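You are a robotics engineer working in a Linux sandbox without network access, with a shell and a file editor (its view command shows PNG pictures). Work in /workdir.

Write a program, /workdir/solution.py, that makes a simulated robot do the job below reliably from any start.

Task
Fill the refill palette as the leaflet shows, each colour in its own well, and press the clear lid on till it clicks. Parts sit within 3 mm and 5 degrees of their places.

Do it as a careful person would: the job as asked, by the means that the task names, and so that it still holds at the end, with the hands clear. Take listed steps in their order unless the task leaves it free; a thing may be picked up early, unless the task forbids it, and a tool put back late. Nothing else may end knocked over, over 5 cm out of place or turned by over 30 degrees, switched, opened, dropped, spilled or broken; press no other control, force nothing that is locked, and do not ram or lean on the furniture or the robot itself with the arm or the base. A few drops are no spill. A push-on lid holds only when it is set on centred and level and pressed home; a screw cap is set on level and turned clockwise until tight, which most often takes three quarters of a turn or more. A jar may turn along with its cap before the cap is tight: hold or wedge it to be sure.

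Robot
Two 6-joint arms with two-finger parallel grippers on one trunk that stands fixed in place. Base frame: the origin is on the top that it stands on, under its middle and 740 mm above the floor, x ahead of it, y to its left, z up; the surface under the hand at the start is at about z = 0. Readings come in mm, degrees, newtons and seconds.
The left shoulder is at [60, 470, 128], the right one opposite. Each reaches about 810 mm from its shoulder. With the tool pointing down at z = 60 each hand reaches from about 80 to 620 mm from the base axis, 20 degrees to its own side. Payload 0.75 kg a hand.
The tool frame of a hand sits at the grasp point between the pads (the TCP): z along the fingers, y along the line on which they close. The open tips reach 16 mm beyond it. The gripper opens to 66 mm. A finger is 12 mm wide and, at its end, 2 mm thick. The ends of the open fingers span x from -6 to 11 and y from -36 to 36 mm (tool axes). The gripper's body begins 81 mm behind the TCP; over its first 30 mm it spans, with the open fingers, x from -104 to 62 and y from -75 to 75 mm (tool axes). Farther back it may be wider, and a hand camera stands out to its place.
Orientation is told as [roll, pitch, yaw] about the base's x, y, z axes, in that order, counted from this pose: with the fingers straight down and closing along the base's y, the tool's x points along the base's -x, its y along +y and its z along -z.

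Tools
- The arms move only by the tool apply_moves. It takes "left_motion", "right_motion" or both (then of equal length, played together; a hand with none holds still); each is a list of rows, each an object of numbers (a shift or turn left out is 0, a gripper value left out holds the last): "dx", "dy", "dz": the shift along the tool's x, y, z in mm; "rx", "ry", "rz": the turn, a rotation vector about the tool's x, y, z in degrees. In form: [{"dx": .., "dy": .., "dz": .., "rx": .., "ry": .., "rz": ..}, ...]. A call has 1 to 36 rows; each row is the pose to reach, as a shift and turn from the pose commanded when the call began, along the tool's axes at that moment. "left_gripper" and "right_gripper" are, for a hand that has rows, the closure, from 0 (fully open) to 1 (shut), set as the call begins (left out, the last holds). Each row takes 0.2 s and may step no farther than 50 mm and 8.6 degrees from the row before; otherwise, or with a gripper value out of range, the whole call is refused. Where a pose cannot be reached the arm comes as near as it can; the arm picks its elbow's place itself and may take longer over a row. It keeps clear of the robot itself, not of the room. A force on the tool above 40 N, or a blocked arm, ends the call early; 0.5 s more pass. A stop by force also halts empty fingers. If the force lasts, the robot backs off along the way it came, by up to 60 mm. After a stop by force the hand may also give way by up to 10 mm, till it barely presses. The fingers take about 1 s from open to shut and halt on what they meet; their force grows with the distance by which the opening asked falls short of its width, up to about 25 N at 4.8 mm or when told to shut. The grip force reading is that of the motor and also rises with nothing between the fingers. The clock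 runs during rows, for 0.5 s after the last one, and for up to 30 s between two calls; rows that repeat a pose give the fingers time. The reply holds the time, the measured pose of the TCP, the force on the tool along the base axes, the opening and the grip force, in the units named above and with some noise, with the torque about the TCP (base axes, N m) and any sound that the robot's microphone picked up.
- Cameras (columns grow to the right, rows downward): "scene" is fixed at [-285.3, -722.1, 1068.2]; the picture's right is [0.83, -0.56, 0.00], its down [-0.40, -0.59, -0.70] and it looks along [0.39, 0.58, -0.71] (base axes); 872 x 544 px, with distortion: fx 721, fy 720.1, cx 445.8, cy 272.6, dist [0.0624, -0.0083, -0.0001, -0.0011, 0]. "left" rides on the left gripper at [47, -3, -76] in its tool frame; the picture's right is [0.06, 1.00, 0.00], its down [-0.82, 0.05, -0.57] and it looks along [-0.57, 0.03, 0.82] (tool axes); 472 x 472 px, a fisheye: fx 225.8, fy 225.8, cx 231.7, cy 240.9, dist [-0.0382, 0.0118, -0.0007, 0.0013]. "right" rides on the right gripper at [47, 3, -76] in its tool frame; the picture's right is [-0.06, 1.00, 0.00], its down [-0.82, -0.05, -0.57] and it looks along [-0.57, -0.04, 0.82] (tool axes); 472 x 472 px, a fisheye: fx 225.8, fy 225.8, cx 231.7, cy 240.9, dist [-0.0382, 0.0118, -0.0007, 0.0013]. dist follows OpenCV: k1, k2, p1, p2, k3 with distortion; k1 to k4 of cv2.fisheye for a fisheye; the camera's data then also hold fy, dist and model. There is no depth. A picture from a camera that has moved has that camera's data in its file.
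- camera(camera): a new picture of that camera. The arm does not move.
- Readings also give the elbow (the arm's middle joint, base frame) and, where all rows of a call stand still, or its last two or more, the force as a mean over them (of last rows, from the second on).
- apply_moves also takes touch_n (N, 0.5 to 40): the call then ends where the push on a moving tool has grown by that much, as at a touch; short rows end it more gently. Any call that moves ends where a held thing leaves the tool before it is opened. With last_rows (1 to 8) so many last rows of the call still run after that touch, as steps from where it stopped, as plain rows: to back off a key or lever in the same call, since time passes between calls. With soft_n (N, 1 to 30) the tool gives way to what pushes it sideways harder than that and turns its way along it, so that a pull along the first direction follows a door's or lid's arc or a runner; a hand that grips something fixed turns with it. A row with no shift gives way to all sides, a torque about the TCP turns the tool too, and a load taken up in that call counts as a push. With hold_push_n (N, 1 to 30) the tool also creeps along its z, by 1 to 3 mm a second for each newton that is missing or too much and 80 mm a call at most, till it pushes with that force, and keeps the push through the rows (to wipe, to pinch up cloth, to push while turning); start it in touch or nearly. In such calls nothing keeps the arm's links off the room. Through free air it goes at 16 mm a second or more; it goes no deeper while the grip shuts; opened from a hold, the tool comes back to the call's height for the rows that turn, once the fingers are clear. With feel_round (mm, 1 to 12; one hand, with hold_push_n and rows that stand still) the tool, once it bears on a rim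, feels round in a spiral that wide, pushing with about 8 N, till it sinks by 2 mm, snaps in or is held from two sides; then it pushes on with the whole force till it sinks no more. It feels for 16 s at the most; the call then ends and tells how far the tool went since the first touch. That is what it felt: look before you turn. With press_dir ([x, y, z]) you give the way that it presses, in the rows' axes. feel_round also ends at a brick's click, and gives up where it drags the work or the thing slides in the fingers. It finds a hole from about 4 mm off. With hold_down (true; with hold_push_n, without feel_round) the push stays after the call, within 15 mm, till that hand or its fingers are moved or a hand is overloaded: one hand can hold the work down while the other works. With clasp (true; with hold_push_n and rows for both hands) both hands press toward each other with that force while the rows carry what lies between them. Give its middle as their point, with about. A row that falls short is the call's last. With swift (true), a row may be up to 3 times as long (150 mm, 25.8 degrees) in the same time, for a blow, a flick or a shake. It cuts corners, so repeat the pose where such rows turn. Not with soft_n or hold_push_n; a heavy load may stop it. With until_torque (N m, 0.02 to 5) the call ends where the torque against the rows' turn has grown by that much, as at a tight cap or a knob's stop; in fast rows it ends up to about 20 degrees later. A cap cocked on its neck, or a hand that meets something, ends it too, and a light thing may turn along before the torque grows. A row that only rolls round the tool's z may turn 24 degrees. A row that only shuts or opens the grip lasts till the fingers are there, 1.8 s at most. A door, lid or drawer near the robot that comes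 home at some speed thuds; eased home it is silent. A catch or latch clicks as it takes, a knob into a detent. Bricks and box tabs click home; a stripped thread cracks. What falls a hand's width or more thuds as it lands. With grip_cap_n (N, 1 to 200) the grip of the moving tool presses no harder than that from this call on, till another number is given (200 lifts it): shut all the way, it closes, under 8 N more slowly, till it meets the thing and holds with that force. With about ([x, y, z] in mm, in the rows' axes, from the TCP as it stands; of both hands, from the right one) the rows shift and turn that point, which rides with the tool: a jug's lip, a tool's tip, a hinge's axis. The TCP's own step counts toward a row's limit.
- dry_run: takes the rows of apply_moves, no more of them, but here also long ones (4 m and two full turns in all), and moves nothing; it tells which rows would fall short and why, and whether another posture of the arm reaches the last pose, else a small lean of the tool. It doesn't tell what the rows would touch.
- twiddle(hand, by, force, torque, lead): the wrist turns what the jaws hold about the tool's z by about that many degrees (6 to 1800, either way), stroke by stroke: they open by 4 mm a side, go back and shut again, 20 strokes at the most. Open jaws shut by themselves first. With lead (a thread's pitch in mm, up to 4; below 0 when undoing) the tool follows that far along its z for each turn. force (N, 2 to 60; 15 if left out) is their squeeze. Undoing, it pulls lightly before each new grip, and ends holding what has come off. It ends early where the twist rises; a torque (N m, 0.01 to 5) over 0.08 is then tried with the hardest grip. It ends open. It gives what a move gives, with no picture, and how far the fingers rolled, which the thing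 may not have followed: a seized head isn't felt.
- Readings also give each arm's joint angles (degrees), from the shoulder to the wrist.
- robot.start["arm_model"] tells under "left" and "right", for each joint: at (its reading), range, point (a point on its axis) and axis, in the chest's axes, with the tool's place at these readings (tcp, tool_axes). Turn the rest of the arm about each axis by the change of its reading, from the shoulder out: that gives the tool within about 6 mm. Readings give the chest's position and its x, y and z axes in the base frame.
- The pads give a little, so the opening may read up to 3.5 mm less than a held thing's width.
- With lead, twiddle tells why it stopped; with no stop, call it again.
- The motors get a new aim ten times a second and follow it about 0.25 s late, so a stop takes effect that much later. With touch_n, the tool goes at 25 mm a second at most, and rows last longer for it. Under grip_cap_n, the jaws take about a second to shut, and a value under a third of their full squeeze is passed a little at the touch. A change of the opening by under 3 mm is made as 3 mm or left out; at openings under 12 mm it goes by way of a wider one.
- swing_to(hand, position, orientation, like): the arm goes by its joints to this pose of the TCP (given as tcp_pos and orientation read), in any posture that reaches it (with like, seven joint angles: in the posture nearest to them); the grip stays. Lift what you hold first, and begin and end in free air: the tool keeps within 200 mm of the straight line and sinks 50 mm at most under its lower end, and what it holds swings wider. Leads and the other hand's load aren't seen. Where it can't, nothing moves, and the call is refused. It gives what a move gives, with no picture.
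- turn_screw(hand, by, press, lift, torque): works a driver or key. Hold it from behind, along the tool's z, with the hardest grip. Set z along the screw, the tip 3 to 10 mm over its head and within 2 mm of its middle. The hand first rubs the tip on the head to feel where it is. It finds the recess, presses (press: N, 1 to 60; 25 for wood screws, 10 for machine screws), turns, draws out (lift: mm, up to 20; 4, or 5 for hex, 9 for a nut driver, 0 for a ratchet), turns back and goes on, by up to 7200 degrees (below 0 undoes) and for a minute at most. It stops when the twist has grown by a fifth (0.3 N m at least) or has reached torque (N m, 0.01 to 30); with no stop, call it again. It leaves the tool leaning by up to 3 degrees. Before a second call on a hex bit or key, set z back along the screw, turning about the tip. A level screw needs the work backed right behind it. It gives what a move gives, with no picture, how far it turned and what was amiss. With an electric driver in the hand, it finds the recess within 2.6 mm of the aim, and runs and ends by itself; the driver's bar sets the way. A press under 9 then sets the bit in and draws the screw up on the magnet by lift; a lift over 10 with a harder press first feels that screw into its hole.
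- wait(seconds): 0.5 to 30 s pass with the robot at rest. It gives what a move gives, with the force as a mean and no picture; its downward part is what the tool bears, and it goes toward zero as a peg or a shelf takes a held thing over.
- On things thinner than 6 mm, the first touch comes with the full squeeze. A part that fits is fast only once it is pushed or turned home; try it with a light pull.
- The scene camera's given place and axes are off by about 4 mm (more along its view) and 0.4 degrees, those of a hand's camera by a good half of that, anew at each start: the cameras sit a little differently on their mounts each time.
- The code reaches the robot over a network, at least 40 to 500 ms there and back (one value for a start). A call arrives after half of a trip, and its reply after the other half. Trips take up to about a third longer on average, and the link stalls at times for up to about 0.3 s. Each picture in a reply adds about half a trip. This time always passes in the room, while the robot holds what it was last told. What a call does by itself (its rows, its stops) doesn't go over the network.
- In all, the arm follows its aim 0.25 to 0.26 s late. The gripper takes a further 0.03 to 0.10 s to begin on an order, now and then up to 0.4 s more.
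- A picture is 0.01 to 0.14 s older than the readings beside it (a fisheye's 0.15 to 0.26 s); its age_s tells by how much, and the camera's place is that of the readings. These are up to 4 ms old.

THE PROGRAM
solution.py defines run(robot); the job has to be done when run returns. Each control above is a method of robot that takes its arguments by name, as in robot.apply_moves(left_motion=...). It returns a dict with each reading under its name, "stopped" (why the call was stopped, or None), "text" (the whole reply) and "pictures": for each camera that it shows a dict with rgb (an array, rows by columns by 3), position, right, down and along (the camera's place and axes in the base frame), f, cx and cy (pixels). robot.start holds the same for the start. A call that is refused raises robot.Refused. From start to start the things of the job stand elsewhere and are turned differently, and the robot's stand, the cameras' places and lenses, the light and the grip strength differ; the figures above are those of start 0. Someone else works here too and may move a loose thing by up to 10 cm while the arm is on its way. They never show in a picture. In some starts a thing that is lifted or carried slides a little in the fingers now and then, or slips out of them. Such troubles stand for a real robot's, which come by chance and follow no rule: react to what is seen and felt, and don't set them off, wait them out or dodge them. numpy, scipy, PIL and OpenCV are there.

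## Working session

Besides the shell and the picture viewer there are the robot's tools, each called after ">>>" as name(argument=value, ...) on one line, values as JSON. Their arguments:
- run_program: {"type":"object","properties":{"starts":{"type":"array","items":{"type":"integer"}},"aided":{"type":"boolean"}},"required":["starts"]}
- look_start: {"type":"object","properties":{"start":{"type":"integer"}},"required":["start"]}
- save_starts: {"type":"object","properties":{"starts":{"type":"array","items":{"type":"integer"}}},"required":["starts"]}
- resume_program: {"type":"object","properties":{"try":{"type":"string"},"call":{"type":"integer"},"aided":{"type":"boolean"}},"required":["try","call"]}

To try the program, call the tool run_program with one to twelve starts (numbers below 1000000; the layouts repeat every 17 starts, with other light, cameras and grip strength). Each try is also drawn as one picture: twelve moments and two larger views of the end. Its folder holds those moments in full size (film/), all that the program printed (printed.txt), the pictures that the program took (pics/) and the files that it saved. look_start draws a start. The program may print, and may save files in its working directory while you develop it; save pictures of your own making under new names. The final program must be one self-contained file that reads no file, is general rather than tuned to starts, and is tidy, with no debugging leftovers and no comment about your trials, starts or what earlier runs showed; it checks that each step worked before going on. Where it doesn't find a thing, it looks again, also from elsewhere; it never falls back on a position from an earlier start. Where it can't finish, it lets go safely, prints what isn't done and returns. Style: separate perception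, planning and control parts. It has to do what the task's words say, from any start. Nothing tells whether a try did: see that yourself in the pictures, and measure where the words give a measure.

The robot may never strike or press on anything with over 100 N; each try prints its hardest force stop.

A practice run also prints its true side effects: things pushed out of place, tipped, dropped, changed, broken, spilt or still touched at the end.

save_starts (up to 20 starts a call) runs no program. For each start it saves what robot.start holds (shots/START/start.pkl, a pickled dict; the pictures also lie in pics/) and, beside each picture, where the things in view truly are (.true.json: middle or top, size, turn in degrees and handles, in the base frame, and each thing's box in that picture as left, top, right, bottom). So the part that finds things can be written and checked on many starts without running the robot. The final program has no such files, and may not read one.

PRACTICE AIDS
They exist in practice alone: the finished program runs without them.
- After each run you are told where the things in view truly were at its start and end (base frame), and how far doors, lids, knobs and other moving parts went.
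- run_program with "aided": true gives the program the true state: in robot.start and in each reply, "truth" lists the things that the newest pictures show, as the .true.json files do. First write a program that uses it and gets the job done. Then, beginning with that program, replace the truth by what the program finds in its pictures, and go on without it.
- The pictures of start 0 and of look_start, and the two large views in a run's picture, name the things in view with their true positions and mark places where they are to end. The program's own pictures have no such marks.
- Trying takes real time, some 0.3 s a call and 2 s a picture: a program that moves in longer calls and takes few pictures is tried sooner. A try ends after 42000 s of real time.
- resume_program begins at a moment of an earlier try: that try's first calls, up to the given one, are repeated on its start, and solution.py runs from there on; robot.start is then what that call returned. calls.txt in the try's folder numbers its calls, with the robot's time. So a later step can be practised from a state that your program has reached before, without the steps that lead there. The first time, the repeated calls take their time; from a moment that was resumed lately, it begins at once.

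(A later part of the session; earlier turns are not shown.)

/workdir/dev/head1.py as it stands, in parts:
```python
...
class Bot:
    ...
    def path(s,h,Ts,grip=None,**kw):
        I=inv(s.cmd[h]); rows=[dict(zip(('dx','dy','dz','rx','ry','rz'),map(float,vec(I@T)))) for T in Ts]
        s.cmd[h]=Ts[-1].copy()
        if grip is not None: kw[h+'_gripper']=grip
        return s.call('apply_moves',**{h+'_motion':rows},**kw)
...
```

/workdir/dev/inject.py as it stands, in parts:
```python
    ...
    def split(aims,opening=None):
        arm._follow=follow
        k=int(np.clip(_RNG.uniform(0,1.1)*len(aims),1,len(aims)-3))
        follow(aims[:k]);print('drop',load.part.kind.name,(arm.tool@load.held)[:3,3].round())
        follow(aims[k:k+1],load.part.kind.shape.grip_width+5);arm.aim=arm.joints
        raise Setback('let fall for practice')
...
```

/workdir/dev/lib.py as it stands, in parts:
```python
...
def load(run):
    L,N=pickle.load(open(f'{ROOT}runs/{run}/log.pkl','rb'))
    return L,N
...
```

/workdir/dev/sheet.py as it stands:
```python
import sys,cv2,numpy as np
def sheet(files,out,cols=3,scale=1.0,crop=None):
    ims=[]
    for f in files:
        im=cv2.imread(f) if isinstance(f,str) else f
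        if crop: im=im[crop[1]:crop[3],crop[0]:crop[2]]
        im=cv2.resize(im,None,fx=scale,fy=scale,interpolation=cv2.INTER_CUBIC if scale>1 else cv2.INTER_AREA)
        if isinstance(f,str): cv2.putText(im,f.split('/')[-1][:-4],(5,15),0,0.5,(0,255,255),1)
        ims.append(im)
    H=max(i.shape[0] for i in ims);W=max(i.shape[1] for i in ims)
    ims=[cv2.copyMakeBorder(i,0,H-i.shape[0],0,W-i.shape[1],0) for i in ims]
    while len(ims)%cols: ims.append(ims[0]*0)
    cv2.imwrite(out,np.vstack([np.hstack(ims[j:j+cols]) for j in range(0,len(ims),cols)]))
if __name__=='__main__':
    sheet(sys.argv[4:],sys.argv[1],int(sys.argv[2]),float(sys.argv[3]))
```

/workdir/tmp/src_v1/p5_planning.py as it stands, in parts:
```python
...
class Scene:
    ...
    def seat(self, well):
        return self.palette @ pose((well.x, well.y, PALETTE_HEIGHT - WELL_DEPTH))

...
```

```bash
cd /workdir && R=026_start211; python3 dev/zm.py $R:282 $R:290 $R:294 $R:311 $R:321 $R:337 $R:380 $R:389 -raw=1 -c=70 -z=3 -n=4 -g=1.6; python3 dev/sm.py $R 282 294 -v | cut -c1-160;python3 dev/sm.py $R 380 391 -v | cut -c1-160
```

```text
 282     0 look right (81.9 -193.9 22.5 y13.2 t0.0) op 10.7
 282     0 track_part lip gloss (79.1 -194.5 0.2 y13.2 t0.0) -> (79.4 -194.3 0.0 y13.6 t0.0) n46 s0.92
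 282     0 track_part lip gloss (79.1 -194.5 -3.3 y13.2 t0.0) -> (79.4 -194.3 -0.1 y13.6 t0.1) n47 s0.92
 283   565 pick_up lip gloss right held (2.6 0.0 22.3 y-0.0 t0.0) op 10.7 calls 10
 285     0 look right (194.8 14.2 58.0 y71.0 t0.3) op 10.7
 285     0 track_part lip gloss (194.0 11.7 35.7 y71.0 t0.3) -> (193.8 11.4 36.1 y71.2 t0.5) n45 s0.87
 285     0 track_part lip gloss (194.0 11.7 32.2 y71.0 t0.3) -> (193.8 11.4 36.0 y71.2 t0.4) n45 s0.87
 285     0 follow_palette (250.8 45.4 -0.5 y-109.2 t0.1) n197 s0.90
 289   577 settle calls 3
 290     0 look right (193.3 14.3 41.6 y70.9 t0.8) op 10.7
 290     0 track_part lip gloss (192.6 12.1 19.0 y70.9 t0.8) -> (192.4 12.0 19.4 y71.1 t0.6) n45 s0.87
 290     0 track_part lip gloss (192.6 12.1 15.5 y70.9 t0.8) -> (192.4 12.0 19.4 y71.1 t0.7) n45 s0.87
 290     0 follow_palette (250.7 45.3 -0.6 y-109.2 t0.0) n177 s0.85
 290     0 settle calls 0
 290     0 line_up (192.1 10.6 9.4 y70.8 t0.0) held (2.6 0.0 22.5 y-0.0 t0.0) calls 7
 293   582 sink left 3.0 at [192.3   10.97  12.88] calls 3
 294     0 look right (193.1 13.6 35.4 y71.0 t0.3) op 10.7
 294     0 track_part lip gloss (192.3 11.0 12.9 y71.0 t0.3) -> (192.0 10.2 14.4 y70.6 t0.1) n41 s0.82
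 294     0 track_part lip gloss (192.3 11.0 9.4 y71.0 t0.3) -> (192.0 10.3 14.3 y70.6 t0.2) n41 s0.82
 294     0 follow_palette (250.8 45.4 -0.3 y-109.2 t0.1) n165 s0.84
 380     0 look right (193.1 14.4 42.2 y71.0 t0.8) op 10.7
 380     0 track_part lip gloss (192.4 12.3 20.1 y71.0 t0.8) -> (192.4 12.4 19.8 y70.6 t0.6) n41 s0.80
 380     0 track_part lip gloss (192.4 12.3 16.6 y71.0 t0.8) -> (192.5 12.5 19.7 y70.6 t0.6) n41 s0.82
 380     0 follow_palette (250.5 45.2 -0.4 y-109.1 t0.1) n188 s0.89
 380     0 settle calls 0
 380     0 line_up (191.9 10.5 9.6 y70.9 t0.1) held (2.5 0.0 22.1 y-0.0 t0.0) calls 7
 384   726 sink left 1.1 at [192.15   9.98  11.23] calls 4
 386   730 sink left 1.8 at [192.34  10.1   10.95] calls 2
 389     0 look right (192.9 13.4 53.2 y71.2 t0.5) op 17.8
 389     0 follow_palette (250.4 45.2 -0.5 y-109.1 t0.1) n208 s0.87
 389     0 track_part lip gloss (192.3 10.1 11.0 y71.1 t0.0) -> (191.9 10.6 10.1 y71.3 t0.1) n80 s1.00
 391     0 look right (209.2 57.1 80.4 y71.3 t0.2) op 65.9
 391     0 follow_palette (250.5 45.9 -0.5 y-108.9 t0.1) n337 s0.92
 391     0 track_part lip gloss (192.3 10.1 11.0 y71.1 t0.0) -> (192.3 11.4 10.2 y71.0 t0.0) n80 s1.00
 391     0 crossing (51.5 -43.9 9.7 y179.9 t0.1)
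 391     0 check_seated off [-0.45  0.09  0.  ] yaw -0.1
```

View /tmp/a.png

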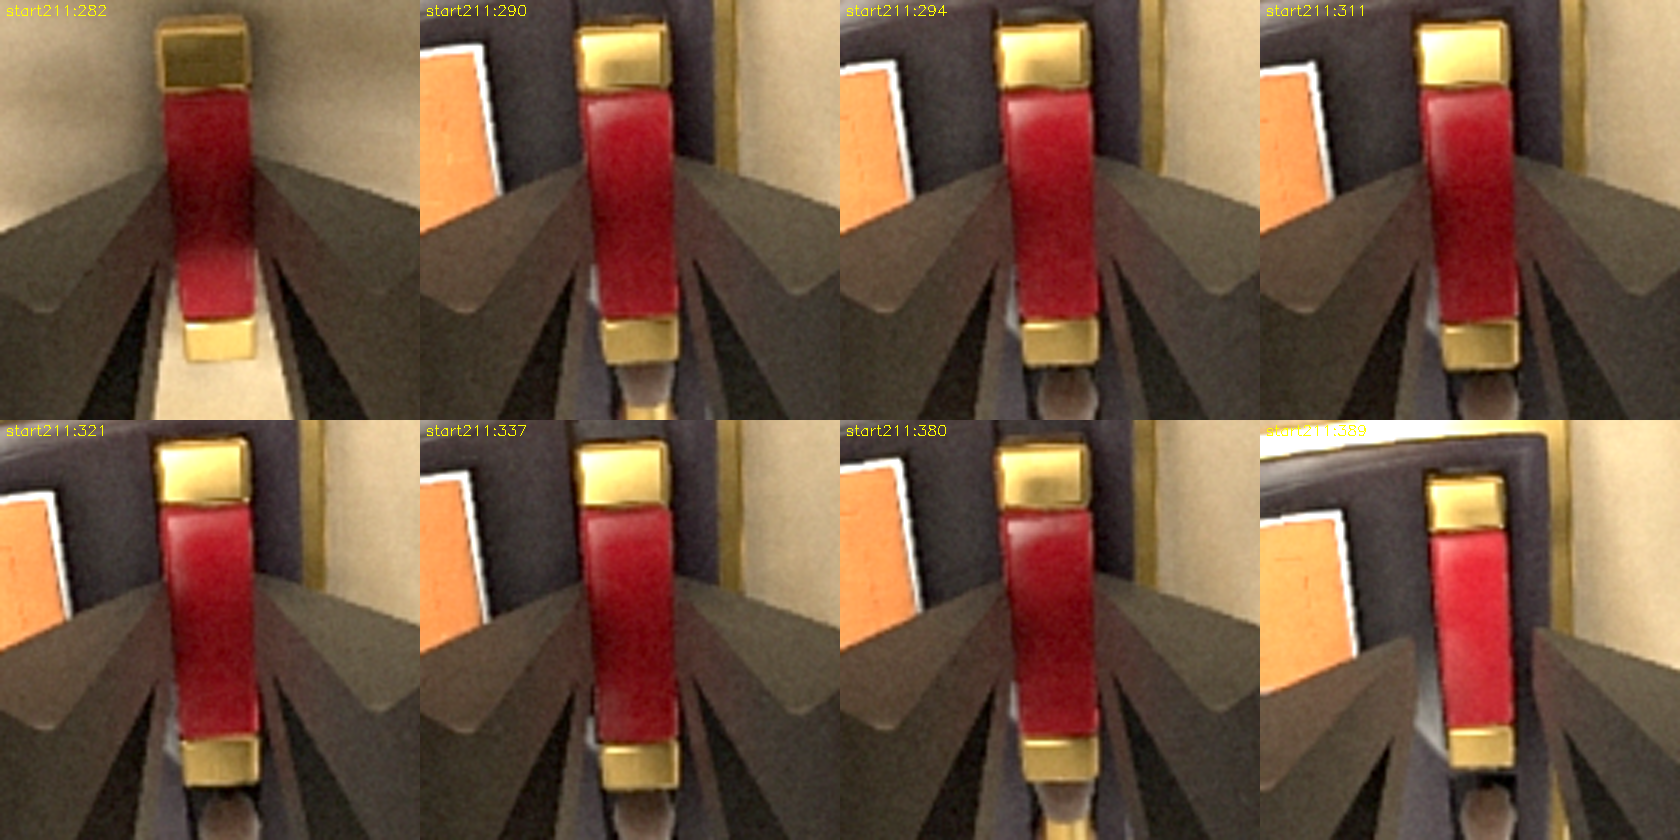

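```bash
cd /workdir && cat > dev/z1.py <<'P'
"""Heights at which refills stop, over their seat."""
import sys,glob;sys.path.insert(0,'/workdir/dev')
from lib import *
import collections
S=collections.defaultdict(list);F=[]
for pre in sys.argv[1:]:
  for d_ in sorted(glob.glob(f'/workdir/runs/{pre}_*')):
    run=d_.split('/')[-1];L,N=load(run);part=None
    ev=[(i,t,d) for i,t,d in N if t in('put_in_place','line_up','sink','check_seated','recover','pick_up')]
    for k,(i,t,d) in enumerate(ev):
        if t=='put_in_place': part=d['part'];n=0
        if t=='pick_up': hand=d['hand']
        if t=='line_up' and d['target'] is not None and 'lid' not in part:
            sk=[]
            for j in range(k+1,len(ev)):
                if ev[j][1]!='sink':break
                sk.append(ev[j][2]['left']+ev[j][2]['height']-d['target'][2,3])
            grp=part if part in('brush','lip gloss') else part.split()[1]
            if len(sk)==2: S[grp,hand].append((min(sk),sk[0],n,run))
            elif sk: F.append((run,part,n,round(sk[0],1)))
            n+=1
for k,v in S.items():
    a=np.array([x[0] for x in v if x[2]==0]);b=np.array([x[1] for x in v if x[2]==0])
    print(k,len(a),'final mean %.2f sd %.2f'%(a.mean(),a.std()),np.percentile(a,[0,5,50,95,100]).round(1),'first',np.percentile(b,[50,95,100]).round(1))
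for f in F: print(f)
P
python3 dev/z1.py 020 021 022 026
```

```text
('eyeshadow', 'left') 250 final mean 0.78 sd 0.69 [-1.2 -0.3  0.7  2.   2.6] first [3.1 3.8 4.1]
('blusher', 'left') 83 final mean 0.84 sd 0.88 [-0.8 -0.   0.5  2.6  4.1] first [3.  4.  4.3]
('brush', 'right') 30 final mean 0.57 sd 0.34 [-0.   0.2  0.5  1.2  1.3] first [1.  1.7 1.9]
('lip gloss', 'right') 38 final mean 0.63 sd 0.53 [-0.4 -0.1  0.5  1.5  1.6] first [1.2 1.7 1.8]
('lip gloss', 'left') 5 final mean 0.40 sd 0.25 [0.  0.1 0.5 0.7 0.8] first [0.5 1.  1. ]
('brush', 'left') 12 final mean 0.85 sd 1.00 [-1.3 -0.7  0.8  2.1  2.1] first [1.5 2.2 2.3]
('020_start12', 'purple eyeshadow', 0, np.float64(5.0))
('020_start16', 'gold eyeshadow', 0, np.float64(4.3))
('020_start2', 'gold eyeshadow', 0, np.float64(7.1))
('020_start2', 'gold eyeshadow', 1, np.float64(5.8))
('020_start2', 'gold eyeshadow', 2, np.float64(6.9))
('020_start2', 'gold eyeshadow', 3, np.float64(4.8))
('020_start2', 'gold eyeshadow', 4, np.float64(5.9))
('020_start2', 'gold eyeshadow', 5, np.float64(6.8))
('020_start5', 'orange blusher', 0, np.float64(4.4))
('020_start8', 'gold eyeshadow', 0, np.float64(5.0))
('020_start8', 'brush', 0, np.float64(2.4))
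('020_start9', 'black eyeshadow', 0, np.float64(4.4))
('020_start9', 'black eyeshadow', 1, np.float64(5.7))
('020_start9', 'black eyeshadow', 2, np.float64(6.3))
('020_start9', 'black eyeshadow', 3, np.float64(5.8))
('021_start100', 'orange blusher', 0, np.float64(5.0))
('021_start102', 'gold eyeshadow', 0, np.float64(5.0))
('021_start102', 'brush', 0, np.float64(2.5))
('021_start102', 'brush', 1, np.float64(3.7))
('021_start102', 'brush', 2, np.float64(4.4))
('021_start102', 'brush', 3, np.float64(4.0))
('021_start102', 'brush', 4, np.float64(4.4))
('021_start102', 'brush', 5, np.float64(3.9))
('021_start103', 'black eyeshadow', 0, np.float64(5.0))
('021_start104', 'cream eyeshadow', 0, np.float64(5.5))
('021_start104', 'brush', 0, np.float64(6.3))
('021_start105', 'purple eyeshadow', 0, np.float64(6.2))
('021_start105', 'purple eyeshadow', 1, np.float64(5.8))
('021_start105', 'purple eyeshadow', 2, np.float64(5.8))
('021_start105', 'purple eyeshadow', 3, np.float64(6.3))
('021_start105', 'purple eyeshadow', 4, np.float64(4.8))
('021_start105', 'purple eyeshadow', 5, np.float64(6.2))
('021_start105', 'purple eyeshadow', 0, np.float64(5.9))
('021_start107', 'lip gloss', 0, np.float64(3.2))
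('021_start107', 'lip gloss', 1, np.float64(4.4))
('021_start107', 'lip gloss', 2, np.float64(3.4))
('021_start107', 'lip gloss', 3, np.float64(2.9))
('021_start107', 'lip gloss', 4, np.float64(4.6))
('021_start107', 'lip gloss', 0, np.float64(4.5))
('021_start107', 'lip gloss', 1, np.float64(3.2))
('021_start107', 'lip gloss', 2, np.float64(4.6))
('021_start109', 'black eyeshadow', 0, np.float64(5.1))
('021_start109', 'black eyeshadow', 1, np.float64(4.3))
('021_start109', 'lip gloss', 0, np.float64(3.8))
('021_start109', 'lip gloss', 1, np.float64(2.5))
('021_start109', 'lip gloss', 2, np.float64(7.0))
('021_start110', 'purple eyeshadow', 0, np.float64(5.1))
('021_start110', 'purple eyeshadow', 1, np.float64(4.6))
('021_start110', 'purple eyeshadow', 2, np.float64(4.9))
('021_start110', 'purple eyeshadow', 3, np.float64(7.1))
('021_start110', 'purple eyeshadow', 4, np.float64(6.2))
('021_start110', 'purple eyeshadow', 5, np.float64(6.9))
('021_start110', 'black eyeshadow', 0, np.float64(5.0))
('021_start110', 'pink blusher', 0, np.float64(5.4))
('021_start110', 'pink blusher', 1, np.float64(5.8))
('022_start11', 'lip gloss', 0, np.float64(4.4))
('022_start11', 'lip gloss', 1, np.float64(5.9))
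('022_start11', 'lip gloss', 2, np.float64(2.5))
('022_start3', 'lip gloss', 0, np.float64(3.3))
('022_start3', 'lip gloss', 1, np.float64(4.9))
('022_start7', 'orange blusher', 0, np.float64(4.6))
('022_start7', 'orange blusher', 1, np.float64(6.5))
('022_start7', 'orange blusher', 2, np.float64(5.9))
('026_start204', 'orange blusher', 0, np.float64(4.5))
('026_start205', 'black eyeshadow', 0, np.float64(4.3))
('026_start209', 'purple eyeshadow', 0, np.float64(6.9))
('026_start210', 'brown eyeshadow', 0, np.float64(4.4))
('026_start211', 'lip gloss', 0, np.float64(3.5))
('026_start211', 'lip gloss', 1, np.float64(2.9))
('026_start211', 'lip gloss', 2, np.float64(3.4))
('026_start211', 'lip gloss', 3, np.float64(4.5))
('026_start211', 'lip gloss', 4, np.float64(3.7))
('026_start211', 'lip gloss', 5, np.float64(4.3))
('026_start215', 'purple eyeshadow', 0, np.float64(5.0))
```

>>> run_program(starts=[216,217,218,219,220,318,319,320,321,322,1000,77777], aided=false)

```text
start 216: the program ran to its end; ended at 513 s after 330 calls; force stops 0; side effects: none; picture: runs/027_start216/film.png
truly, at the start (base frame, mm): refill palette middle [260.0, 46.0, 7.0], turned 83.0 degrees; cream eyeshadow refill middle [123.0, 187.0, 6.0], turned 125.0 degrees; gold eyeshadow refill middle [286.0, 209.0, 10.0], turned -92.0 degrees; brown eyeshadow refill middle [290.0, 353.0, 10.0], turned -92.0 degrees; teal eyeshadow refill middle [62.0, 213.0, 6.0], turned 130.0 degrees; purple eyeshadow refill middle [237.0, 355.0, 10.0], turned -92.0 degrees; black eyeshadow refill middle [289.0, 305.0, 10.0], turned -92.0 degrees; pink blusher refill middle [346.0, 239.0, 10.0], turned -88.0 degrees; orange blusher refill middle [348.0, 319.0, 10.0], turned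 -97.0 degrees; double-ended brush middle [116.0, -128.0, 6.0], turned 176.0 degrees; mini lip gloss middle [108.0, -193.0, 6.0], turned -107.0 degrees; clear palette lid middle [310.0, -210.0, 28.0], turned -90.0 degrees; lit mirror middle [475.0, -542.0, 105.0], turned -90.0 degrees; blue plug middle [350.0, -536.0, 5.0], turned -90.0 degrees; purple pyjama top middle [528.0, -353.0, 44.0], its own corners (two of the hem, then the upper outer ends) [[622.0, -345.0, 4.0], [518.0, -371.0, 2.0], [609.0, -224.0, 12.0], [597.0, -412.0, 1.0]], the middle of its top edge [418.0, -321.0, 4.0], 12% lying open; blue plug middle [349.0, -604.0, 5.0], turned -90.0 degrees
truly, at the end (base frame, mm): refill palette middle [260.0, 47.0, 7.0], turned 82.0 degrees; cream eyeshadow refill middle [215.0, -13.0, 14.0], turned 87.0 degrees; gold eyeshadow refill middle [220.0, 27.0, 14.0], turned -109.0 degrees; brown eyeshadow refill middle [226.0, 67.0, 14.0], turned -149.0 degrees; teal eyeshadow refill middle [258.0, -19.0, 14.0], turned -126.0 degrees; purple eyeshadow refill middle [263.0, 21.0, 14.0], turned -92.0 degrees; black eyeshadow refill middle [269.0, 60.0, 14.0], turned 30.0 degrees; pink blusher refill middle [232.0, 110.0, 14.0], turned -98.0 degrees; orange blusher refill middle [275.0, 104.0, 14.0], turned -98.0 degrees; double-ended brush middle [299.0, 9.0, 16.0], turned 82.0 degrees; mini lip gloss middle [310.0, 92.0, 16.0], turned -98.0 degrees; clear palette lid middle [260.0, 47.0, 27.0], turned -98.0 degrees; blue plug middle [350.0, -536.0, 5.0], turned -90.0 degrees; lit mirror middle [475.0, -542.0, 105.0], turned -90.0 degrees; blue lead middle [246.0, -570.0, 2.0]; blue plug middle [349.0, -604.0, 5.0], turned -90.0 degrees
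The palette is filled and its lid is on.
calls 331 pics 86 real 671 cpu 42

start 217: the program ran to its end; ended at 556 s after 348 calls; force stops 0; side effects: none; picture: runs/027_start217/film.png
truly, at the start (base frame, mm): refill palette middle [242.0, 88.0, 7.0], turned 174.0 degrees; cream eyeshadow refill middle [231.0, 260.0, 10.0], turned 104.0 degrees; gold eyeshadow refill middle [283.0, 263.0, 10.0], turned -90.0 degrees; brown eyeshadow refill middle [283.0, 407.0, 10.0], turned -90.0 degrees; teal eyeshadow refill middle [122.0, 305.0, 6.0], turned -87.0 degrees; purple eyeshadow refill middle [229.0, 407.0, 10.0], turned -90.0 degrees; black eyeshadow refill middle [283.0, 359.0, 10.0], turned -90.0 degrees; pink blusher refill middle [342.0, 295.0, 10.0], turned -86.0 degrees; orange blusher refill middle [342.0, 375.0, 10.0], turned -95.0 degrees; double-ended brush middle [221.0, -141.0, 10.0], turned 94.0 degrees; mini lip gloss middle [122.0, -107.0, 6.0], turned -93.0 degrees; clear palette lid middle [310.0, -160.0, 28.0], turned -90.0 degrees; lit mirror middle [475.0, -492.0, 105.0], turned -90.0 degrees; blue plug middle [350.0, -486.0, 5.0], turned -90.0 degrees; blue plug middle [349.0, -554.0, 5.0], turned -90.0 degrees; nail drill middle [475.0, -598.0, 94.0], turned -90.0 degrees
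truly, at the end (base frame, mm): refill palette middle [242.0, 87.0, 7.0], turned 174.0 degrees; cream eyeshadow refill middle [303.0, 46.0, 14.0], turned 138.0 degrees; gold eyeshadow refill middle [263.0, 50.0, 14.0], turned -93.0 degrees; brown eyeshadow refill middle [223.0, 53.0, 14.0], turned -154.0 degrees; teal eyeshadow refill middle [307.0, 88.0, 14.0], turned -12.0 degrees; purple eyeshadow refill middle [268.0, 92.0, 14.0], turned -74.0 degrees; black eyeshadow refill middle [227.0, 96.0, 14.0], turned 84.0 degrees; pink blusher refill middle [179.0, 57.0, 14.0], turned -95.0 degrees; orange blusher refill middle [183.0, 100.0, 14.0], turned -6.0 degrees; double-ended brush middle [278.0, 128.0, 16.0], turned -5.0 degrees; mini lip gloss middle [194.0, 136.0, 16.0], turned 174.0 degrees; clear palette lid middle [242.0, 87.0, 27.0], turned -6.0 degrees; blue plug middle [350.0, -486.0, 5.0], turned -90.0 degrees; lit mirror middle [475.0, -492.0, 105.0], turned -90.0 degrees; blue plug middle [349.0, -554.0, 5.0], turned -90.0 degrees; blue lead middle [246.0, -520.0, 2.0]
The palette is filled and its lid is on.
calls 349 pics 90 real 733 cpu 41

start 218: the program ran to its end; ended at 451 s after 303 calls; force stops 0; side effects: none; picture: runs/027_start218/film.png
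truly, at the start (base frame, mm): refill palette middle [292.0, 27.0, 7.0], turned -92.0 degrees; cream eyeshadow refill middle [84.0, 281.0, 6.0], turned -135.0 degrees; gold eyeshadow refill middle [283.0, 213.0, 10.0], turned -90.0 degrees; brown eyeshadow refill middle [283.0, 357.0, 10.0], turned -90.0 degrees; teal eyeshadow refill middle [131.0, 229.0, 6.0], turned 124.0 degrees; purple eyeshadow refill middle [229.0, 357.0, 10.0], turned -90.0 degrees; black eyeshadow refill middle [283.0, 309.0, 10.0], turned -90.0 degrees; pink blusher refill middle [342.0, 245.0, 10.0], turned -86.0 degrees; orange blusher refill middle [342.0, 325.0, 10.0], turned -95.0 degrees; double-ended brush middle [214.0, -226.0, 10.0], turned -104.0 degrees; mini lip gloss middle [67.0, -115.0, 6.0], turned -94.0 degrees; clear palette lid middle [318.0, -209.0, 28.0], turned -88.0 degrees; lit mirror middle [475.0, -542.0, 105.0], turned -90.0 degrees; blue plug middle [350.0, -536.0, 5.0], turned -90.0 degrees; purple pyjama top middle [528.0, -353.0, 44.0], its own corners (two of the hem, then the upper outer ends) [[622.0, -345.0, 4.0], [518.0, -371.0, 2.0], [609.0, -224.0, 12.0], [597.0, -412.0, 1.0]], the middle of its top edge [418.0, -321.0, 4.0], 12% lying open; blue plug middle [349.0, -604.0, 5.0], turned -90.0 degrees
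truly, at the end (base frame, mm): refill palette middle [232.0, 56.0, 7.0], turned -92.0 degrees; cream eyeshadow refill middle [270.0, 120.0, 14.0], turned -8.0 degrees; gold eyeshadow refill middle [268.0, 80.0, 14.0], turned -82.0 degrees; brown eyeshadow refill middle [267.0, 40.0, 14.0], turned -141.0 degrees; teal eyeshadow refill middle [227.0, 122.0, 14.0], turned -148.0 degrees; purple eyeshadow refill middle [225.0, 81.0, 14.0], turned -29.0 degrees; black eyeshadow refill middle [224.0, 42.0, 14.0], turned 118.0 degrees; pink blusher refill middle [265.0, -4.0, 14.0], turned -93.0 degrees; orange blusher refill middle [222.0, -2.0, 14.0], turned -92.0 degrees; double-ended brush middle [189.0, 89.0, 16.0], turned -92.0 degrees; mini lip gloss middle [186.0, 6.0, 16.0], turned 88.0 degrees; clear palette lid middle [232.0, 56.0, 27.0], turned -92.0 degrees; blue plug middle [350.0, -536.0, 5.0], turned -90.0 degrees; lit mirror middle [475.0, -542.0, 105.0], turned -90.0 degrees; blue lead middle [246.0, -570.0, 2.0]; blue plug middle [349.0, -604.0, 5.0], turned -90.0 degrees
The palette is filled and its lid is on.
calls 304 pics 87 real 627 cpu 42

start 219: the program ran to its end; ended at 549 s after 346 calls; force stops 0; side effects: none; picture: runs/027_start219/film.png
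truly, at the start (base frame, mm): refill palette middle [248.0, 39.0, 7.0], turned -78.0 degrees; cream eyeshadow refill middle [80.0, 260.0, 6.0], turned 146.0 degrees; gold eyeshadow refill middle [283.0, 213.0, 10.0], turned -90.0 degrees; brown eyeshadow refill middle [283.0, 357.0, 10.0], turned -90.0 degrees; teal eyeshadow refill middle [63.0, 164.0, 6.0], turned -152.0 degrees; purple eyeshadow refill middle [229.0, 357.0, 10.0], turned -90.0 degrees; black eyeshadow refill middle [283.0, 309.0, 10.0], turned -90.0 degrees; pink blusher refill middle [342.0, 245.0, 10.0], turned -86.0 degrees; orange blusher refill middle [342.0, 325.0, 10.0], turned -95.0 degrees; double-ended brush middle [66.0, -214.0, 6.0], turned 44.0 degrees; mini lip gloss middle [212.0, -275.0, 10.0], turned -85.0 degrees; clear palette lid middle [314.0, -216.0, 28.0], turned -90.0 degrees; lit mirror middle [475.0, -542.0, 105.0], turned -90.0 degrees; blue plug middle [350.0, -536.0, 5.0], turned -90.0 degrees; purple pyjama top middle [528.0, -353.0, 44.0], its own corners (two of the hem, then the upper outer ends) [[622.0, -345.0, 4.0], [518.0, -371.0, 2.0], [609.0, -224.0, 12.0], [597.0, -412.0, 1.0]], the middle of its top edge [418.0, -321.0, 4.0], 12% lying open; blue plug middle [349.0, -604.0, 5.0], turned -90.0 degrees
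truly, at the end (base frame, mm): refill palette middle [295.0, 16.0, 7.0], turned -77.0 degrees; cream eyeshadow refill middle [315.0, 87.0, 14.0], turned -72.0 degrees; gold eyeshadow refill middle [324.0, 48.0, 14.0], turned -88.0 degrees; brown eyeshadow refill middle [334.0, 9.0, 14.0], turned -149.0 degrees; teal eyeshadow refill middle [273.0, 77.0, 14.0], turned -71.0 degrees; purple eyeshadow refill middle [283.0, 38.0, 14.0], turned 52.0 degrees; black eyeshadow refill middle [292.0, -1.0, 14.0], turned -28.0 degrees; pink blusher refill middle [343.0, -34.0, 14.0], turned -167.0 degrees; orange blusher refill middle [301.0, -44.0, 14.0], turned -77.0 degrees; double-ended brush middle [245.0, 34.0, 16.0], turned 103.0 degrees; mini lip gloss middle [263.0, -45.0, 16.0], turned 103.0 degrees; clear palette lid middle [295.0, 16.0, 27.0], turned -77.0 degrees; blue plug middle [350.0, -536.0, 5.0], turned -90.0 degrees; lit mirror middle [475.0, -542.0, 105.0], turned -90.0 degrees; blue plug middle [349.0, -604.0, 5.0], turned -90.0 degrees; blue lead middle [246.0, -570.0, 2.0]
The palette is filled and its lid is on.
calls 347 pics 90 real 729 cpu 41

start 220: the program ran to its end; ended at 506 s after 339 calls; force stops 0; side effects: none; picture: runs/027_start220/film.png
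truly, at the start (base frame, mm): refill palette middle [278.0, 50.0, 7.0], turned -96.0 degrees; cream eyeshadow refill middle [66.0, 234.0, 6.0], turned -24.0 degrees; gold eyeshadow refill middle [283.0, 213.0, 10.0], turned -90.0 degrees; brown eyeshadow refill middle [283.0, 357.0, 10.0], turned -90.0 degrees; teal eyeshadow refill middle [141.0, 176.0, 6.0], turned -32.0 degrees; purple eyeshadow refill middle [229.0, 357.0, 10.0], turned -90.0 degrees; black eyeshadow refill middle [283.0, 309.0, 10.0], turned -90.0 degrees; pink blusher refill middle [342.0, 245.0, 10.0], turned -86.0 degrees; orange blusher refill middle [342.0, 325.0, 10.0], turned -95.0 degrees; double-ended brush middle [208.0, -168.0, 10.0], turned -90.0 degrees; mini lip gloss middle [94.0, -76.0, 6.0], turned -96.0 degrees; clear palette lid middle [310.0, -210.0, 28.0], turned -90.0 degrees; palette leaflet middle [511.0, 46.0, 133.0], turned -90.0 degrees; lid tray middle [280.0, -210.0, 13.0], turned -90.0 degrees; green eyeshadow refill middle [229.0, 309.0, 10.0], turned -90.0 degrees; refill tray middle [285.0, 285.0, 7.0], turned -90.0 degrees
truly, at the end (base frame, mm): refill palette middle [277.0, 51.0, 7.0], turned -96.0 degrees; cream eyeshadow refill middle [320.0, 112.0, 14.0], turned 101.0 degrees; gold eyeshadow refill middle [315.0, 72.0, 14.0], turned -85.0 degrees; brown eyeshadow refill middle [312.0, 33.0, 14.0], turned -145.0 degrees; teal eyeshadow refill middle [277.0, 116.0, 14.0], turned 73.0 degrees; purple eyeshadow refill middle [273.0, 76.0, 14.0], turned -5.0 degrees; black eyeshadow refill middle [269.0, 37.0, 14.0], turned 95.0 degrees; pink blusher refill middle [307.0, -12.0, 14.0], turned -95.0 degrees; orange blusher refill middle [265.0, -7.0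, 14.0], turned -96.0 degrees; double-ended brush middle [237.0, 86.0, 16.0], turned -95.0 degrees; mini lip gloss middle [229.0, 3.0, 16.0], turned 84.0 degrees; clear palette lid middle [277.0, 51.0, 27.0], turned -96.0 degrees; blue plug middle [350.0, -536.0, 5.0], turned -90.0 degrees; lit mirror middle [475.0, -542.0, 105.0], turned -90.0 degrees; blue lead middle [246.0, -570.0, 2.0]; blue plug middle [349.0, -604.0, 5.0], turned -90.0 degrees
The palette is filled and its lid is on.
calls 340 pics 86 real 661 cpu 41

start 318: the program ran to its end; ended at 541 s after 336 calls; force stops 0; side effects: none; picture: runs/027_start318/film.png
truly, at the start (base frame, mm): refill palette middle [260.0, 46.0, 7.0], turned 83.0 degrees; cream eyeshadow refill middle [123.0, 187.0, 6.0], turned 125.0 degrees; gold eyeshadow refill middle [286.0, 209.0, 10.0], turned -92.0 degrees; brown eyeshadow refill middle [290.0, 353.0, 10.0], turned -92.0 degrees; teal eyeshadow refill middle [62.0, 213.0, 6.0], turned 130.0 degrees; purple eyeshadow refill middle [237.0, 355.0, 10.0], turned -92.0 degrees; black eyeshadow refill middle [289.0, 305.0, 10.0], turned -92.0 degrees; pink blusher refill middle [346.0, 239.0, 10.0], turned -88.0 degrees; orange blusher refill middle [348.0, 319.0, 10.0], turned -97.0 degrees; double-ended brush middle [116.0, -128.0, 6.0], turned 176.0 degrees; mini lip gloss middle [108.0, -193.0, 6.0], turned -107.0 degrees; clear palette lid middle [310.0, -210.0, 28.0], turned -90.0 degrees; palette leaflet middle [514.0, 66.0, 133.0], turned -90.0 degrees; lid tray middle [280.0, -210.0, 13.0], turned -90.0 degrees; blue eyeshadow refill middle [287.0, 257.0, 10.0], turned -92.0 degrees; green eyeshadow refill middle [235.0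, 307.0, 10.0], turned -92.0 degrees
truly, at the end (base frame, mm): refill palette middle [260.0, 47.0, 7.0], turned 82.0 degrees; cream eyeshadow refill middle [215.0, -13.0, 14.0], turned 68.0 degrees; gold eyeshadow refill middle [220.0, 27.0, 14.0], turned -89.0 degrees; brown eyeshadow refill middle [226.0, 66.0, 14.0], turned -149.0 degrees; teal eyeshadow refill middle [258.0, -19.0, 14.0], turned -127.0 degrees; purple eyeshadow refill middle [263.0, 21.0, 14.0], turned -87.0 degrees; black eyeshadow refill middle [269.0, 60.0, 14.0], turned 31.0 degrees; pink blusher refill middle [232.0, 110.0, 14.0], turned -98.0 degrees; orange blusher refill middle [274.0, 104.0, 14.0], turned -98.0 degrees; double-ended brush middle [299.0, 9.0, 16.0], turned 82.0 degrees; mini lip gloss middle [310.0, 92.0, 16.0], turned -98.0 degrees; clear palette lid middle [260.0, 47.0, 27.0], turned -98.0 degrees; blue plug middle [350.0, -536.0, 5.0], turned -90.0 degrees; lit mirror middle [475.0, -542.0, 105.0], turned -90.0 degrees; blue lead middle [246.0, -570.0, 2.0]; blue plug middle [349.0, -604.0, 5.0], turned -90.0 degrees
The palette is filled and its lid is on.
calls 337 pics 86 real 705 cpu 41

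start 319: the program ran to its end; ended at 647 s after 432 calls; force stops 0; side effects: none; picture: runs/027_start319/film.png
truly, at the start (base frame, mm): refill palette middle [242.0, 88.0, 7.0], turned 174.0 degrees; cream eyeshadow refill middle [231.0, 260.0, 10.0], turned 104.0 degrees; gold eyeshadow refill middle [283.0, 263.0, 10.0], turned -90.0 degrees; brown eyeshadow refill middle [283.0, 407.0, 10.0], turned -90.0 degrees; teal eyeshadow refill middle [122.0, 305.0, 6.0], turned -87.0 degrees; purple eyeshadow refill middle [229.0, 407.0, 10.0], turned -90.0 degrees; black eyeshadow refill middle [283.0, 359.0, 10.0], turned -90.0 degrees; pink blusher refill middle [342.0, 295.0, 10.0], turned -86.0 degrees; orange blusher refill middle [342.0, 375.0, 10.0], turned -95.0 degrees; double-ended brush middle [221.0, -141.0, 10.0], turned 94.0 degrees; mini lip gloss middle [122.0, -107.0, 6.0], turned -93.0 degrees; clear palette lid middle [310.0, -160.0, 28.0], turned -90.0 degrees; lid tray middle [280.0, -160.0, 13.0], turned -90.0 degrees; palette leaflet middle [517.0, 121.0, 133.0], turned -90.0 degrees; green eyeshadow refill middle [229.0, 359.0, 10.0], turned -90.0 degrees; blue eyeshadow refill middle [283.0, 311.0, 10.0], turned -90.0 degrees
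truly, at the end (base frame, mm): refill palette middle [241.0, 87.0, 7.0], turned 174.0 degrees; cream eyeshadow refill middle [302.0, 45.0, 14.0], turned 139.0 degrees; gold eyeshadow refill middle [262.0, 49.0, 14.0], turned -96.0 degrees; brown eyeshadow refill middle [223.0, 53.0, 14.0], turned -153.0 degrees; teal eyeshadow refill middle [307.0, 87.0, 14.0], turned -13.0 degrees; purple eyeshadow refill middle [267.0, 92.0, 14.0], turned -75.0 degrees; black eyeshadow refill middle [227.0, 96.0, 14.0], turned 63.0 degrees; pink blusher refill middle [179.0, 58.0, 14.0], turned -96.0 degrees; orange blusher refill middle [183.0, 100.0, 14.0], turned -95.0 degrees; double-ended brush middle [275.0, 128.0, 16.0], turned -5.0 degrees; mini lip gloss middle [194.0, 137.0, 16.0], turned -6.0 degrees; clear palette lid middle [241.0, 87.0, 27.0], turned -6.0 degrees; blue plug middle [350.0, -486.0, 5.0], turned -90.0 degrees; lit mirror middle [475.0, -492.0, 105.0], turned -90.0 degrees; blue plug middle [349.0, -554.0, 5.0], turned -90.0 degrees; blue lead middle [246.0, -520.0, 2.0]
The palette is filled and its lid is on.
calls 433 pics 105 real 885 cpu 49

start 320: the program ran to its end; ended at 490 s after 322 calls; force stops 0; side effects: none; picture: runs/027_start320/film.png
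truly, at the start (base frame, mm): refill palette middle [292.0, 27.0, 7.0], turned -92.0 degrees; cream eyeshadow refill middle [84.0, 281.0, 6.0], turned -135.0 degrees; gold eyeshadow refill middle [283.0, 213.0, 10.0], turned -90.0 degrees; brown eyeshadow refill middle [283.0, 357.0, 10.0], turned -90.0 degrees; teal eyeshadow refill middle [131.0, 229.0, 6.0], turned 124.0 degrees; purple eyeshadow refill middle [229.0, 357.0, 10.0], turned -90.0 degrees; black eyeshadow refill middle [283.0, 309.0, 10.0], turned -90.0 degrees; pink blusher refill middle [342.0, 245.0, 10.0], turned -86.0 degrees; orange blusher refill middle [342.0, 325.0, 10.0], turned -95.0 degrees; double-ended brush middle [214.0, -226.0, 10.0], turned -104.0 degrees; mini lip gloss middle [67.0, -115.0, 6.0], turned -94.0 degrees; clear palette lid middle [318.0, -209.0, 28.0], turned -88.0 degrees; blue eyeshadow refill middle [283.0, 261.0, 10.0], turned -90.0 degrees; refill tray middle [285.0, 285.0, 7.0], turned -90.0 degrees; palette leaflet middle [515.0, 60.0, 133.0], turned -90.0 degrees; green eyeshadow refill middle [229.0, 309.0, 10.0], turned -90.0 degrees
truly, at the end (base frame, mm): refill palette middle [292.0, 28.0, 7.0], turned -92.0 degrees; cream eyeshadow refill middle [330.0, 92.0, 14.0], turned -7.0 degrees; gold eyeshadow refill middle [328.0, 52.0, 14.0], turned -82.0 degrees; brown eyeshadow refill middle [328.0, 12.0, 14.0], turned -142.0 degrees; teal eyeshadow refill middle [287.0, 93.0, 14.0], turned -128.0 degrees; purple eyeshadow refill middle [285.0, 53.0, 14.0], turned 0.0 degrees; black eyeshadow refill middle [284.0, 13.0, 14.0], turned 59.0 degrees; pink blusher refill middle [326.0, -32.0, 14.0], turned -2.0 degrees; orange blusher refill middle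 [283.0, -30.0, 14.0], turned -92.0 degrees; double-ended brush middle [249.0, 61.0, 16.0], turned -92.0 degrees; mini lip gloss middle [246.0, -23.0, 16.0], turned 88.0 degrees; clear palette lid middle [292.0, 28.0, 27.0], turned -92.0 degrees; blue plug middle [350.0, -536.0, 5.0], turned -90.0 degrees; lit mirror middle [475.0, -542.0, 105.0], turned -90.0 degrees; blue plug middle [349.0, -604.0, 5.0], turned -90.0 degrees; blue lead middle [246.0, -570.0, 2.0]
The palette is filled and its lid is on.
calls 323 pics 87 real 642 cpu 38

start 321: the program ran to its end; ended at 508 s after 333 calls; force stops 0; side effects: none; picture: runs/027_start321/film.png
truly, at the start (base frame, mm): refill palette middle [248.0, 39.0, 7.0], turned -78.0 degrees; cream eyeshadow refill middle [80.0, 260.0, 6.0], turned 146.0 degrees; gold eyeshadow refill middle [283.0, 213.0, 10.0], turned -90.0 degrees; brown eyeshadow refill middle [283.0, 357.0, 10.0], turned -90.0 degrees; teal eyeshadow refill middle [63.0, 164.0, 6.0], turned -152.0 degrees; purple eyeshadow refill middle [229.0, 357.0, 10.0], turned -90.0 degrees; black eyeshadow refill middle [283.0, 309.0, 10.0], turned -90.0 degrees; pink blusher refill middle [342.0, 245.0, 10.0], turned -86.0 degrees; orange blusher refill middle [342.0, 325.0, 10.0], turned -95.0 degrees; double-ended brush middle [66.0, -214.0, 6.0], turned 44.0 degrees; mini lip gloss middle [212.0, -275.0, 10.0], turned -85.0 degrees; clear palette lid middle [314.0, -216.0, 28.0], turned -90.0 degrees; lit mirror middle [475.0, -542.0, 105.0], turned -90.0 degrees; blue plug middle [350.0, -536.0, 5.0], turned -90.0 degrees; purple pyjama top middle [528.0, -353.0, 44.0], its own corners (two of the hem, then the upper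 outer ends) [[622.0, -345.0, 4.0], [518.0, -371.0, 2.0], [609.0, -224.0, 12.0], [597.0, -412.0, 1.0]], the middle of its top edge [418.0, -321.0, 4.0], 12% lying open; blue plug middle [349.0, -604.0, 5.0], turned -90.0 degrees
truly, at the end (base frame, mm): refill palette middle [248.0, 39.0, 7.0], turned -78.0 degrees; cream eyeshadow refill middle [270.0, 111.0, 14.0], turned -73.0 degrees; gold eyeshadow refill middle [278.0, 71.0, 14.0], turned -89.0 degrees; brown eyeshadow refill middle [286.0, 32.0, 14.0], turned -150.0 degrees; teal eyeshadow refill middle [228.0, 102.0, 14.0], turned -71.0 degrees; purple eyeshadow refill middle [236.0, 63.0, 14.0], turned 43.0 degrees; black eyeshadow refill middle [245.0, 24.0, 14.0], turned -29.0 degrees; pink blusher refill middle [295.0, -11.0, 14.0], turned -78.0 degrees; orange blusher refill middle [254.0, -20.0, 14.0], turned -78.0 degrees; double-ended brush middle [199.0, 61.0, 16.0], turned 102.0 degrees; mini lip gloss middle [216.0, -21.0, 16.0], turned 102.0 degrees; clear palette lid middle [248.0, 39.0, 27.0], turned -78.0 degrees; blue plug middle [350.0, -536.0, 5.0], turned -90.0 degrees; lit mirror middle [475.0, -542.0, 105.0], turned -90.0 degrees; blue plug middle [349.0, -604.0, 5.0], turned -90.0 degrees; blue lead middle [246.0, -570.0, 2.0]
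The palette is filled and its lid is on.
calls 334 pics 90 real 687 cpu 41

start 322: the program ran to its end; ended at 544 s after 332 calls; force stops 0; side effects: none; picture: runs/027_start322/film.png
truly, at the start (base frame, mm): refill palette middle [278.0, 50.0, 7.0], turned -96.0 degrees; cream eyeshadow refill middle [66.0, 234.0, 6.0], turned -24.0 degrees; gold eyeshadow refill middle [283.0, 213.0, 10.0], turned -90.0 degrees; brown eyeshadow refill middle [283.0, 357.0, 10.0], turned -90.0 degrees; teal eyeshadow refill middle [141.0, 176.0, 6.0], turned -32.0 degrees; purple eyeshadow refill middle [229.0, 357.0, 10.0], turned -90.0 degrees; black eyeshadow refill middle [283.0, 309.0, 10.0], turned -90.0 degrees; pink blusher refill middle [342.0, 245.0, 10.0], turned -86.0 degrees; orange blusher refill middle [342.0, 325.0, 10.0], turned -95.0 degrees; double-ended brush middle [208.0, -168.0, 10.0], turned -90.0 degrees; mini lip gloss middle [94.0, -76.0, 6.0], turned -96.0 degrees; clear palette lid middle [310.0, -210.0, 28.0], turned -90.0 degrees; lit mirror middle [475.0, -542.0, 105.0], turned -90.0 degrees; blue plug middle [350.0, -536.0, 5.0], turned -90.0 degrees; purple pyjama top middle [528.0, -353.0, 44.0], its own corners (two of the hem, then the upper outer ends) [[622.0, -345.0, 4.0], [518.0, -371.0, 2.0], [609.0, -224.0, 12.0], [597.0, -412.0, 1.0]], the middle of its top edge [418.0, -321.0, 4.0], 12% lying open; blue plug middle [349.0, -604.0, 5.0], turned -90.0 degrees
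truly, at the end (base frame, mm): refill palette middle [277.0, 51.0, 7.0], turned -96.0 degrees; cream eyeshadow refill middle [320.0, 112.0, 14.0], turned 102.0 degrees; gold eyeshadow refill middle [315.0, 72.0, 14.0], turned -127.0 degrees; brown eyeshadow refill middle [312.0, 32.0, 14.0], turned -106.0 degrees; teal eyeshadow refill middle [277.0, 116.0, 14.0], turned 71.0 degrees; purple eyeshadow refill middle [273.0, 76.0, 14.0], turned -6.0 degrees; black eyeshadow refill middle [269.0, 37.0, 14.0], turned 54.0 degrees; pink blusher refill middle [307.0, -12.0, 14.0], turned -6.0 degrees; orange blusher refill middle [265.0, -8.0, 14.0], turned -96.0 degrees; double-ended brush middle [237.0, 85.0, 16.0], turned -96.0 degrees; mini lip gloss middle [228.0, 3.0, 16.0], turned 84.0 degrees; clear palette lid middle [277.0, 51.0, 27.0], turned -96.0 degrees; blue plug middle [350.0, -536.0, 5.0], turned -90.0 degrees; lit mirror middle [475.0, -542.0, 105.0], turned -90.0 degrees; blue lead middle [246.0, -570.0, 2.0]; blue plug middle [349.0, -604.0, 5.0], turned -90.0 degrees
The palette is filled and its lid is on.
calls 333 pics 86 real 709 cpu 39

start 1000: the program ran to its end; ended at 620 s after 441 calls; force stops 0; side effects: none; picture: runs/027_start1000/film.png
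truly, at the start (base frame, mm): refill palette middle [292.0, 27.0, 7.0], turned -92.0 degrees; cream eyeshadow refill middle [84.0, 281.0, 6.0], turned -135.0 degrees; gold eyeshadow refill middle [283.0, 213.0, 10.0], turned -90.0 degrees; brown eyeshadow refill middle [283.0, 357.0, 10.0], turned -90.0 degrees; teal eyeshadow refill middle [131.0, 229.0, 6.0], turned 124.0 degrees; purple eyeshadow refill middle [229.0, 357.0, 10.0], turned -90.0 degrees; black eyeshadow refill middle [283.0, 309.0, 10.0], turned -90.0 degrees; pink blusher refill middle [342.0, 245.0, 10.0], turned -86.0 degrees; orange blusher refill middle [342.0, 325.0, 10.0], turned -95.0 degrees; double-ended brush middle [214.0, -226.0, 10.0], turned -104.0 degrees; mini lip gloss middle [67.0, -115.0, 6.0], turned -94.0 degrees; clear palette lid middle [318.0, -209.0, 28.0], turned -88.0 degrees; palette leaflet middle [515.0, 60.0, 133.0], turned -90.0 degrees; blue eyeshadow refill middle [283.0, 261.0, 10.0], turned -90.0 degrees; lid tray middle [288.0, -210.0, 13.0], turned -88.0 degrees; refill tray middle [285.0, 285.0, 7.0], turned -90.0 degrees
truly, at the end (base frame, mm): refill palette middle [291.0, 29.0, 7.0], turned -91.0 degrees; cream eyeshadow refill middle [329.0, 93.0, 14.0], turned -6.0 degrees; gold eyeshadow refill middle [328.0, 53.0, 14.0], turned -83.0 degrees; brown eyeshadow refill middle [327.0, 13.0, 14.0], turned -142.0 degrees; teal eyeshadow refill middle [286.0, 94.0, 14.0], turned -129.0 degrees; purple eyeshadow refill middle [285.0, 54.0, 14.0], turned -4.0 degrees; black eyeshadow refill middle [284.0, 14.0, 14.0], turned 58.0 degrees; pink blusher refill middle [326.0, -31.0, 14.0], turned 89.0 degrees; orange blusher refill middle [283.0, -30.0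, 14.0], turned -1.0 degrees; double-ended brush middle [248.0, 59.0, 16.0], turned -91.0 degrees; mini lip gloss middle [246.0, -23.0, 16.0], turned 89.0 degrees; clear palette lid middle [291.0, 29.0, 27.0], turned -91.0 degrees; blue plug middle [351.0, -536.0, 5.0], turned -90.0 degrees; lit mirror middle [475.0, -542.0, 105.0], turned -90.0 degrees; blue plug middle [349.0, -604.0, 5.0], turned -90.0 degrees; blue lead middle [246.0, -570.0, 2.0]
Setback with the teal eyeshadow: it doesn't go in.
The palette is filled and its lid is on.
calls 442 pics 108 real 847 cpu 45

start 77777: the program ran to its end; ended at 636 s after 366 calls; force stops 0; side effects: none; picture: runs/027_start77777/film.png
truly, at the start (base frame, mm): refill palette middle [256.0, 63.0, 7.0], turned -152.0 degrees; cream eyeshadow refill middle [141.0, 303.0, 6.0], turned -16.0 degrees; gold eyeshadow refill middle [283.0, 213.0, 10.0], turned -90.0 degrees; brown eyeshadow refill middle [283.0, 357.0, 10.0], turned -90.0 degrees; teal eyeshadow refill middle [71.0, 199.0, 6.0], turned 121.0 degrees; purple eyeshadow refill middle [229.0, 357.0, 10.0], turned -90.0 degrees; black eyeshadow refill middle [283.0, 309.0, 10.0], turned -90.0 degrees; pink blusher refill middle [342.0, 245.0, 10.0], turned -86.0 degrees; orange blusher refill middle [342.0, 325.0, 10.0], turned -95.0 degrees; double-ended brush middle [102.0, -70.0, 6.0], turned -16.0 degrees; mini lip gloss middle [215.0, -149.0, 10.0], turned -82.0 degrees; clear palette lid middle [310.0, -210.0, 28.0], turned -90.0 degrees; palette leaflet middle [514.0, 115.0, 133.0], turned -89.0 degrees; lid tray middle [280.0, -210.0, 13.0], turned -90.0 degrees; green eyeshadow refill middle [229.0, 309.0, 10.0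], turned -90.0 degrees; blue eyeshadow refill middle [283.0, 261.0, 10.0], turned -90.0 degrees
truly, at the end (base frame, mm): refill palette middle [255.0, 64.0, 7.0], turned -151.0 degrees; cream eyeshadow refill middle [329.0, 63.0, 14.0], turned 51.0 degrees; gold eyeshadow refill middle [295.0, 44.0, 14.0], turned -102.0 degrees; brown eyeshadow refill middle [260.0, 25.0, 14.0], turned -120.0 degrees; teal eyeshadow refill middle [309.0, 101.0, 14.0], turned -127.0 degrees; purple eyeshadow refill middle [274.0, 82.0, 14.0], turned -62.0 degrees; black eyeshadow refill middle [239.0, 63.0, 14.0], turned 58.0 degrees; pink blusher refill middle [221.0, 4.0, 14.0], turned -61.0 degrees; orange blusher refill middle [200.0, 42.0, 14.0], turned -152.0 degrees; double-ended brush middle [263.0, 118.0, 16.0], turned 29.0 degrees; mini lip gloss middle [189.0, 77.0, 16.0], turned -152.0 degrees; clear palette lid middle [255.0, 64.0, 27.0], turned 28.0 degrees; blue plug middle [351.0, -536.0, 5.0], turned -90.0 degrees; lit mirror middle [475.0, -542.0, 105.0], turned -90.0 degrees; blue lead middle [246.0, -570.0, 2.0]; blue plug middle [349.0, -604.0, 5.0], turned -90.0 degrees
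The palette is filled and its lid is on.
calls 367 pics 96 real 826 cpu 53
```

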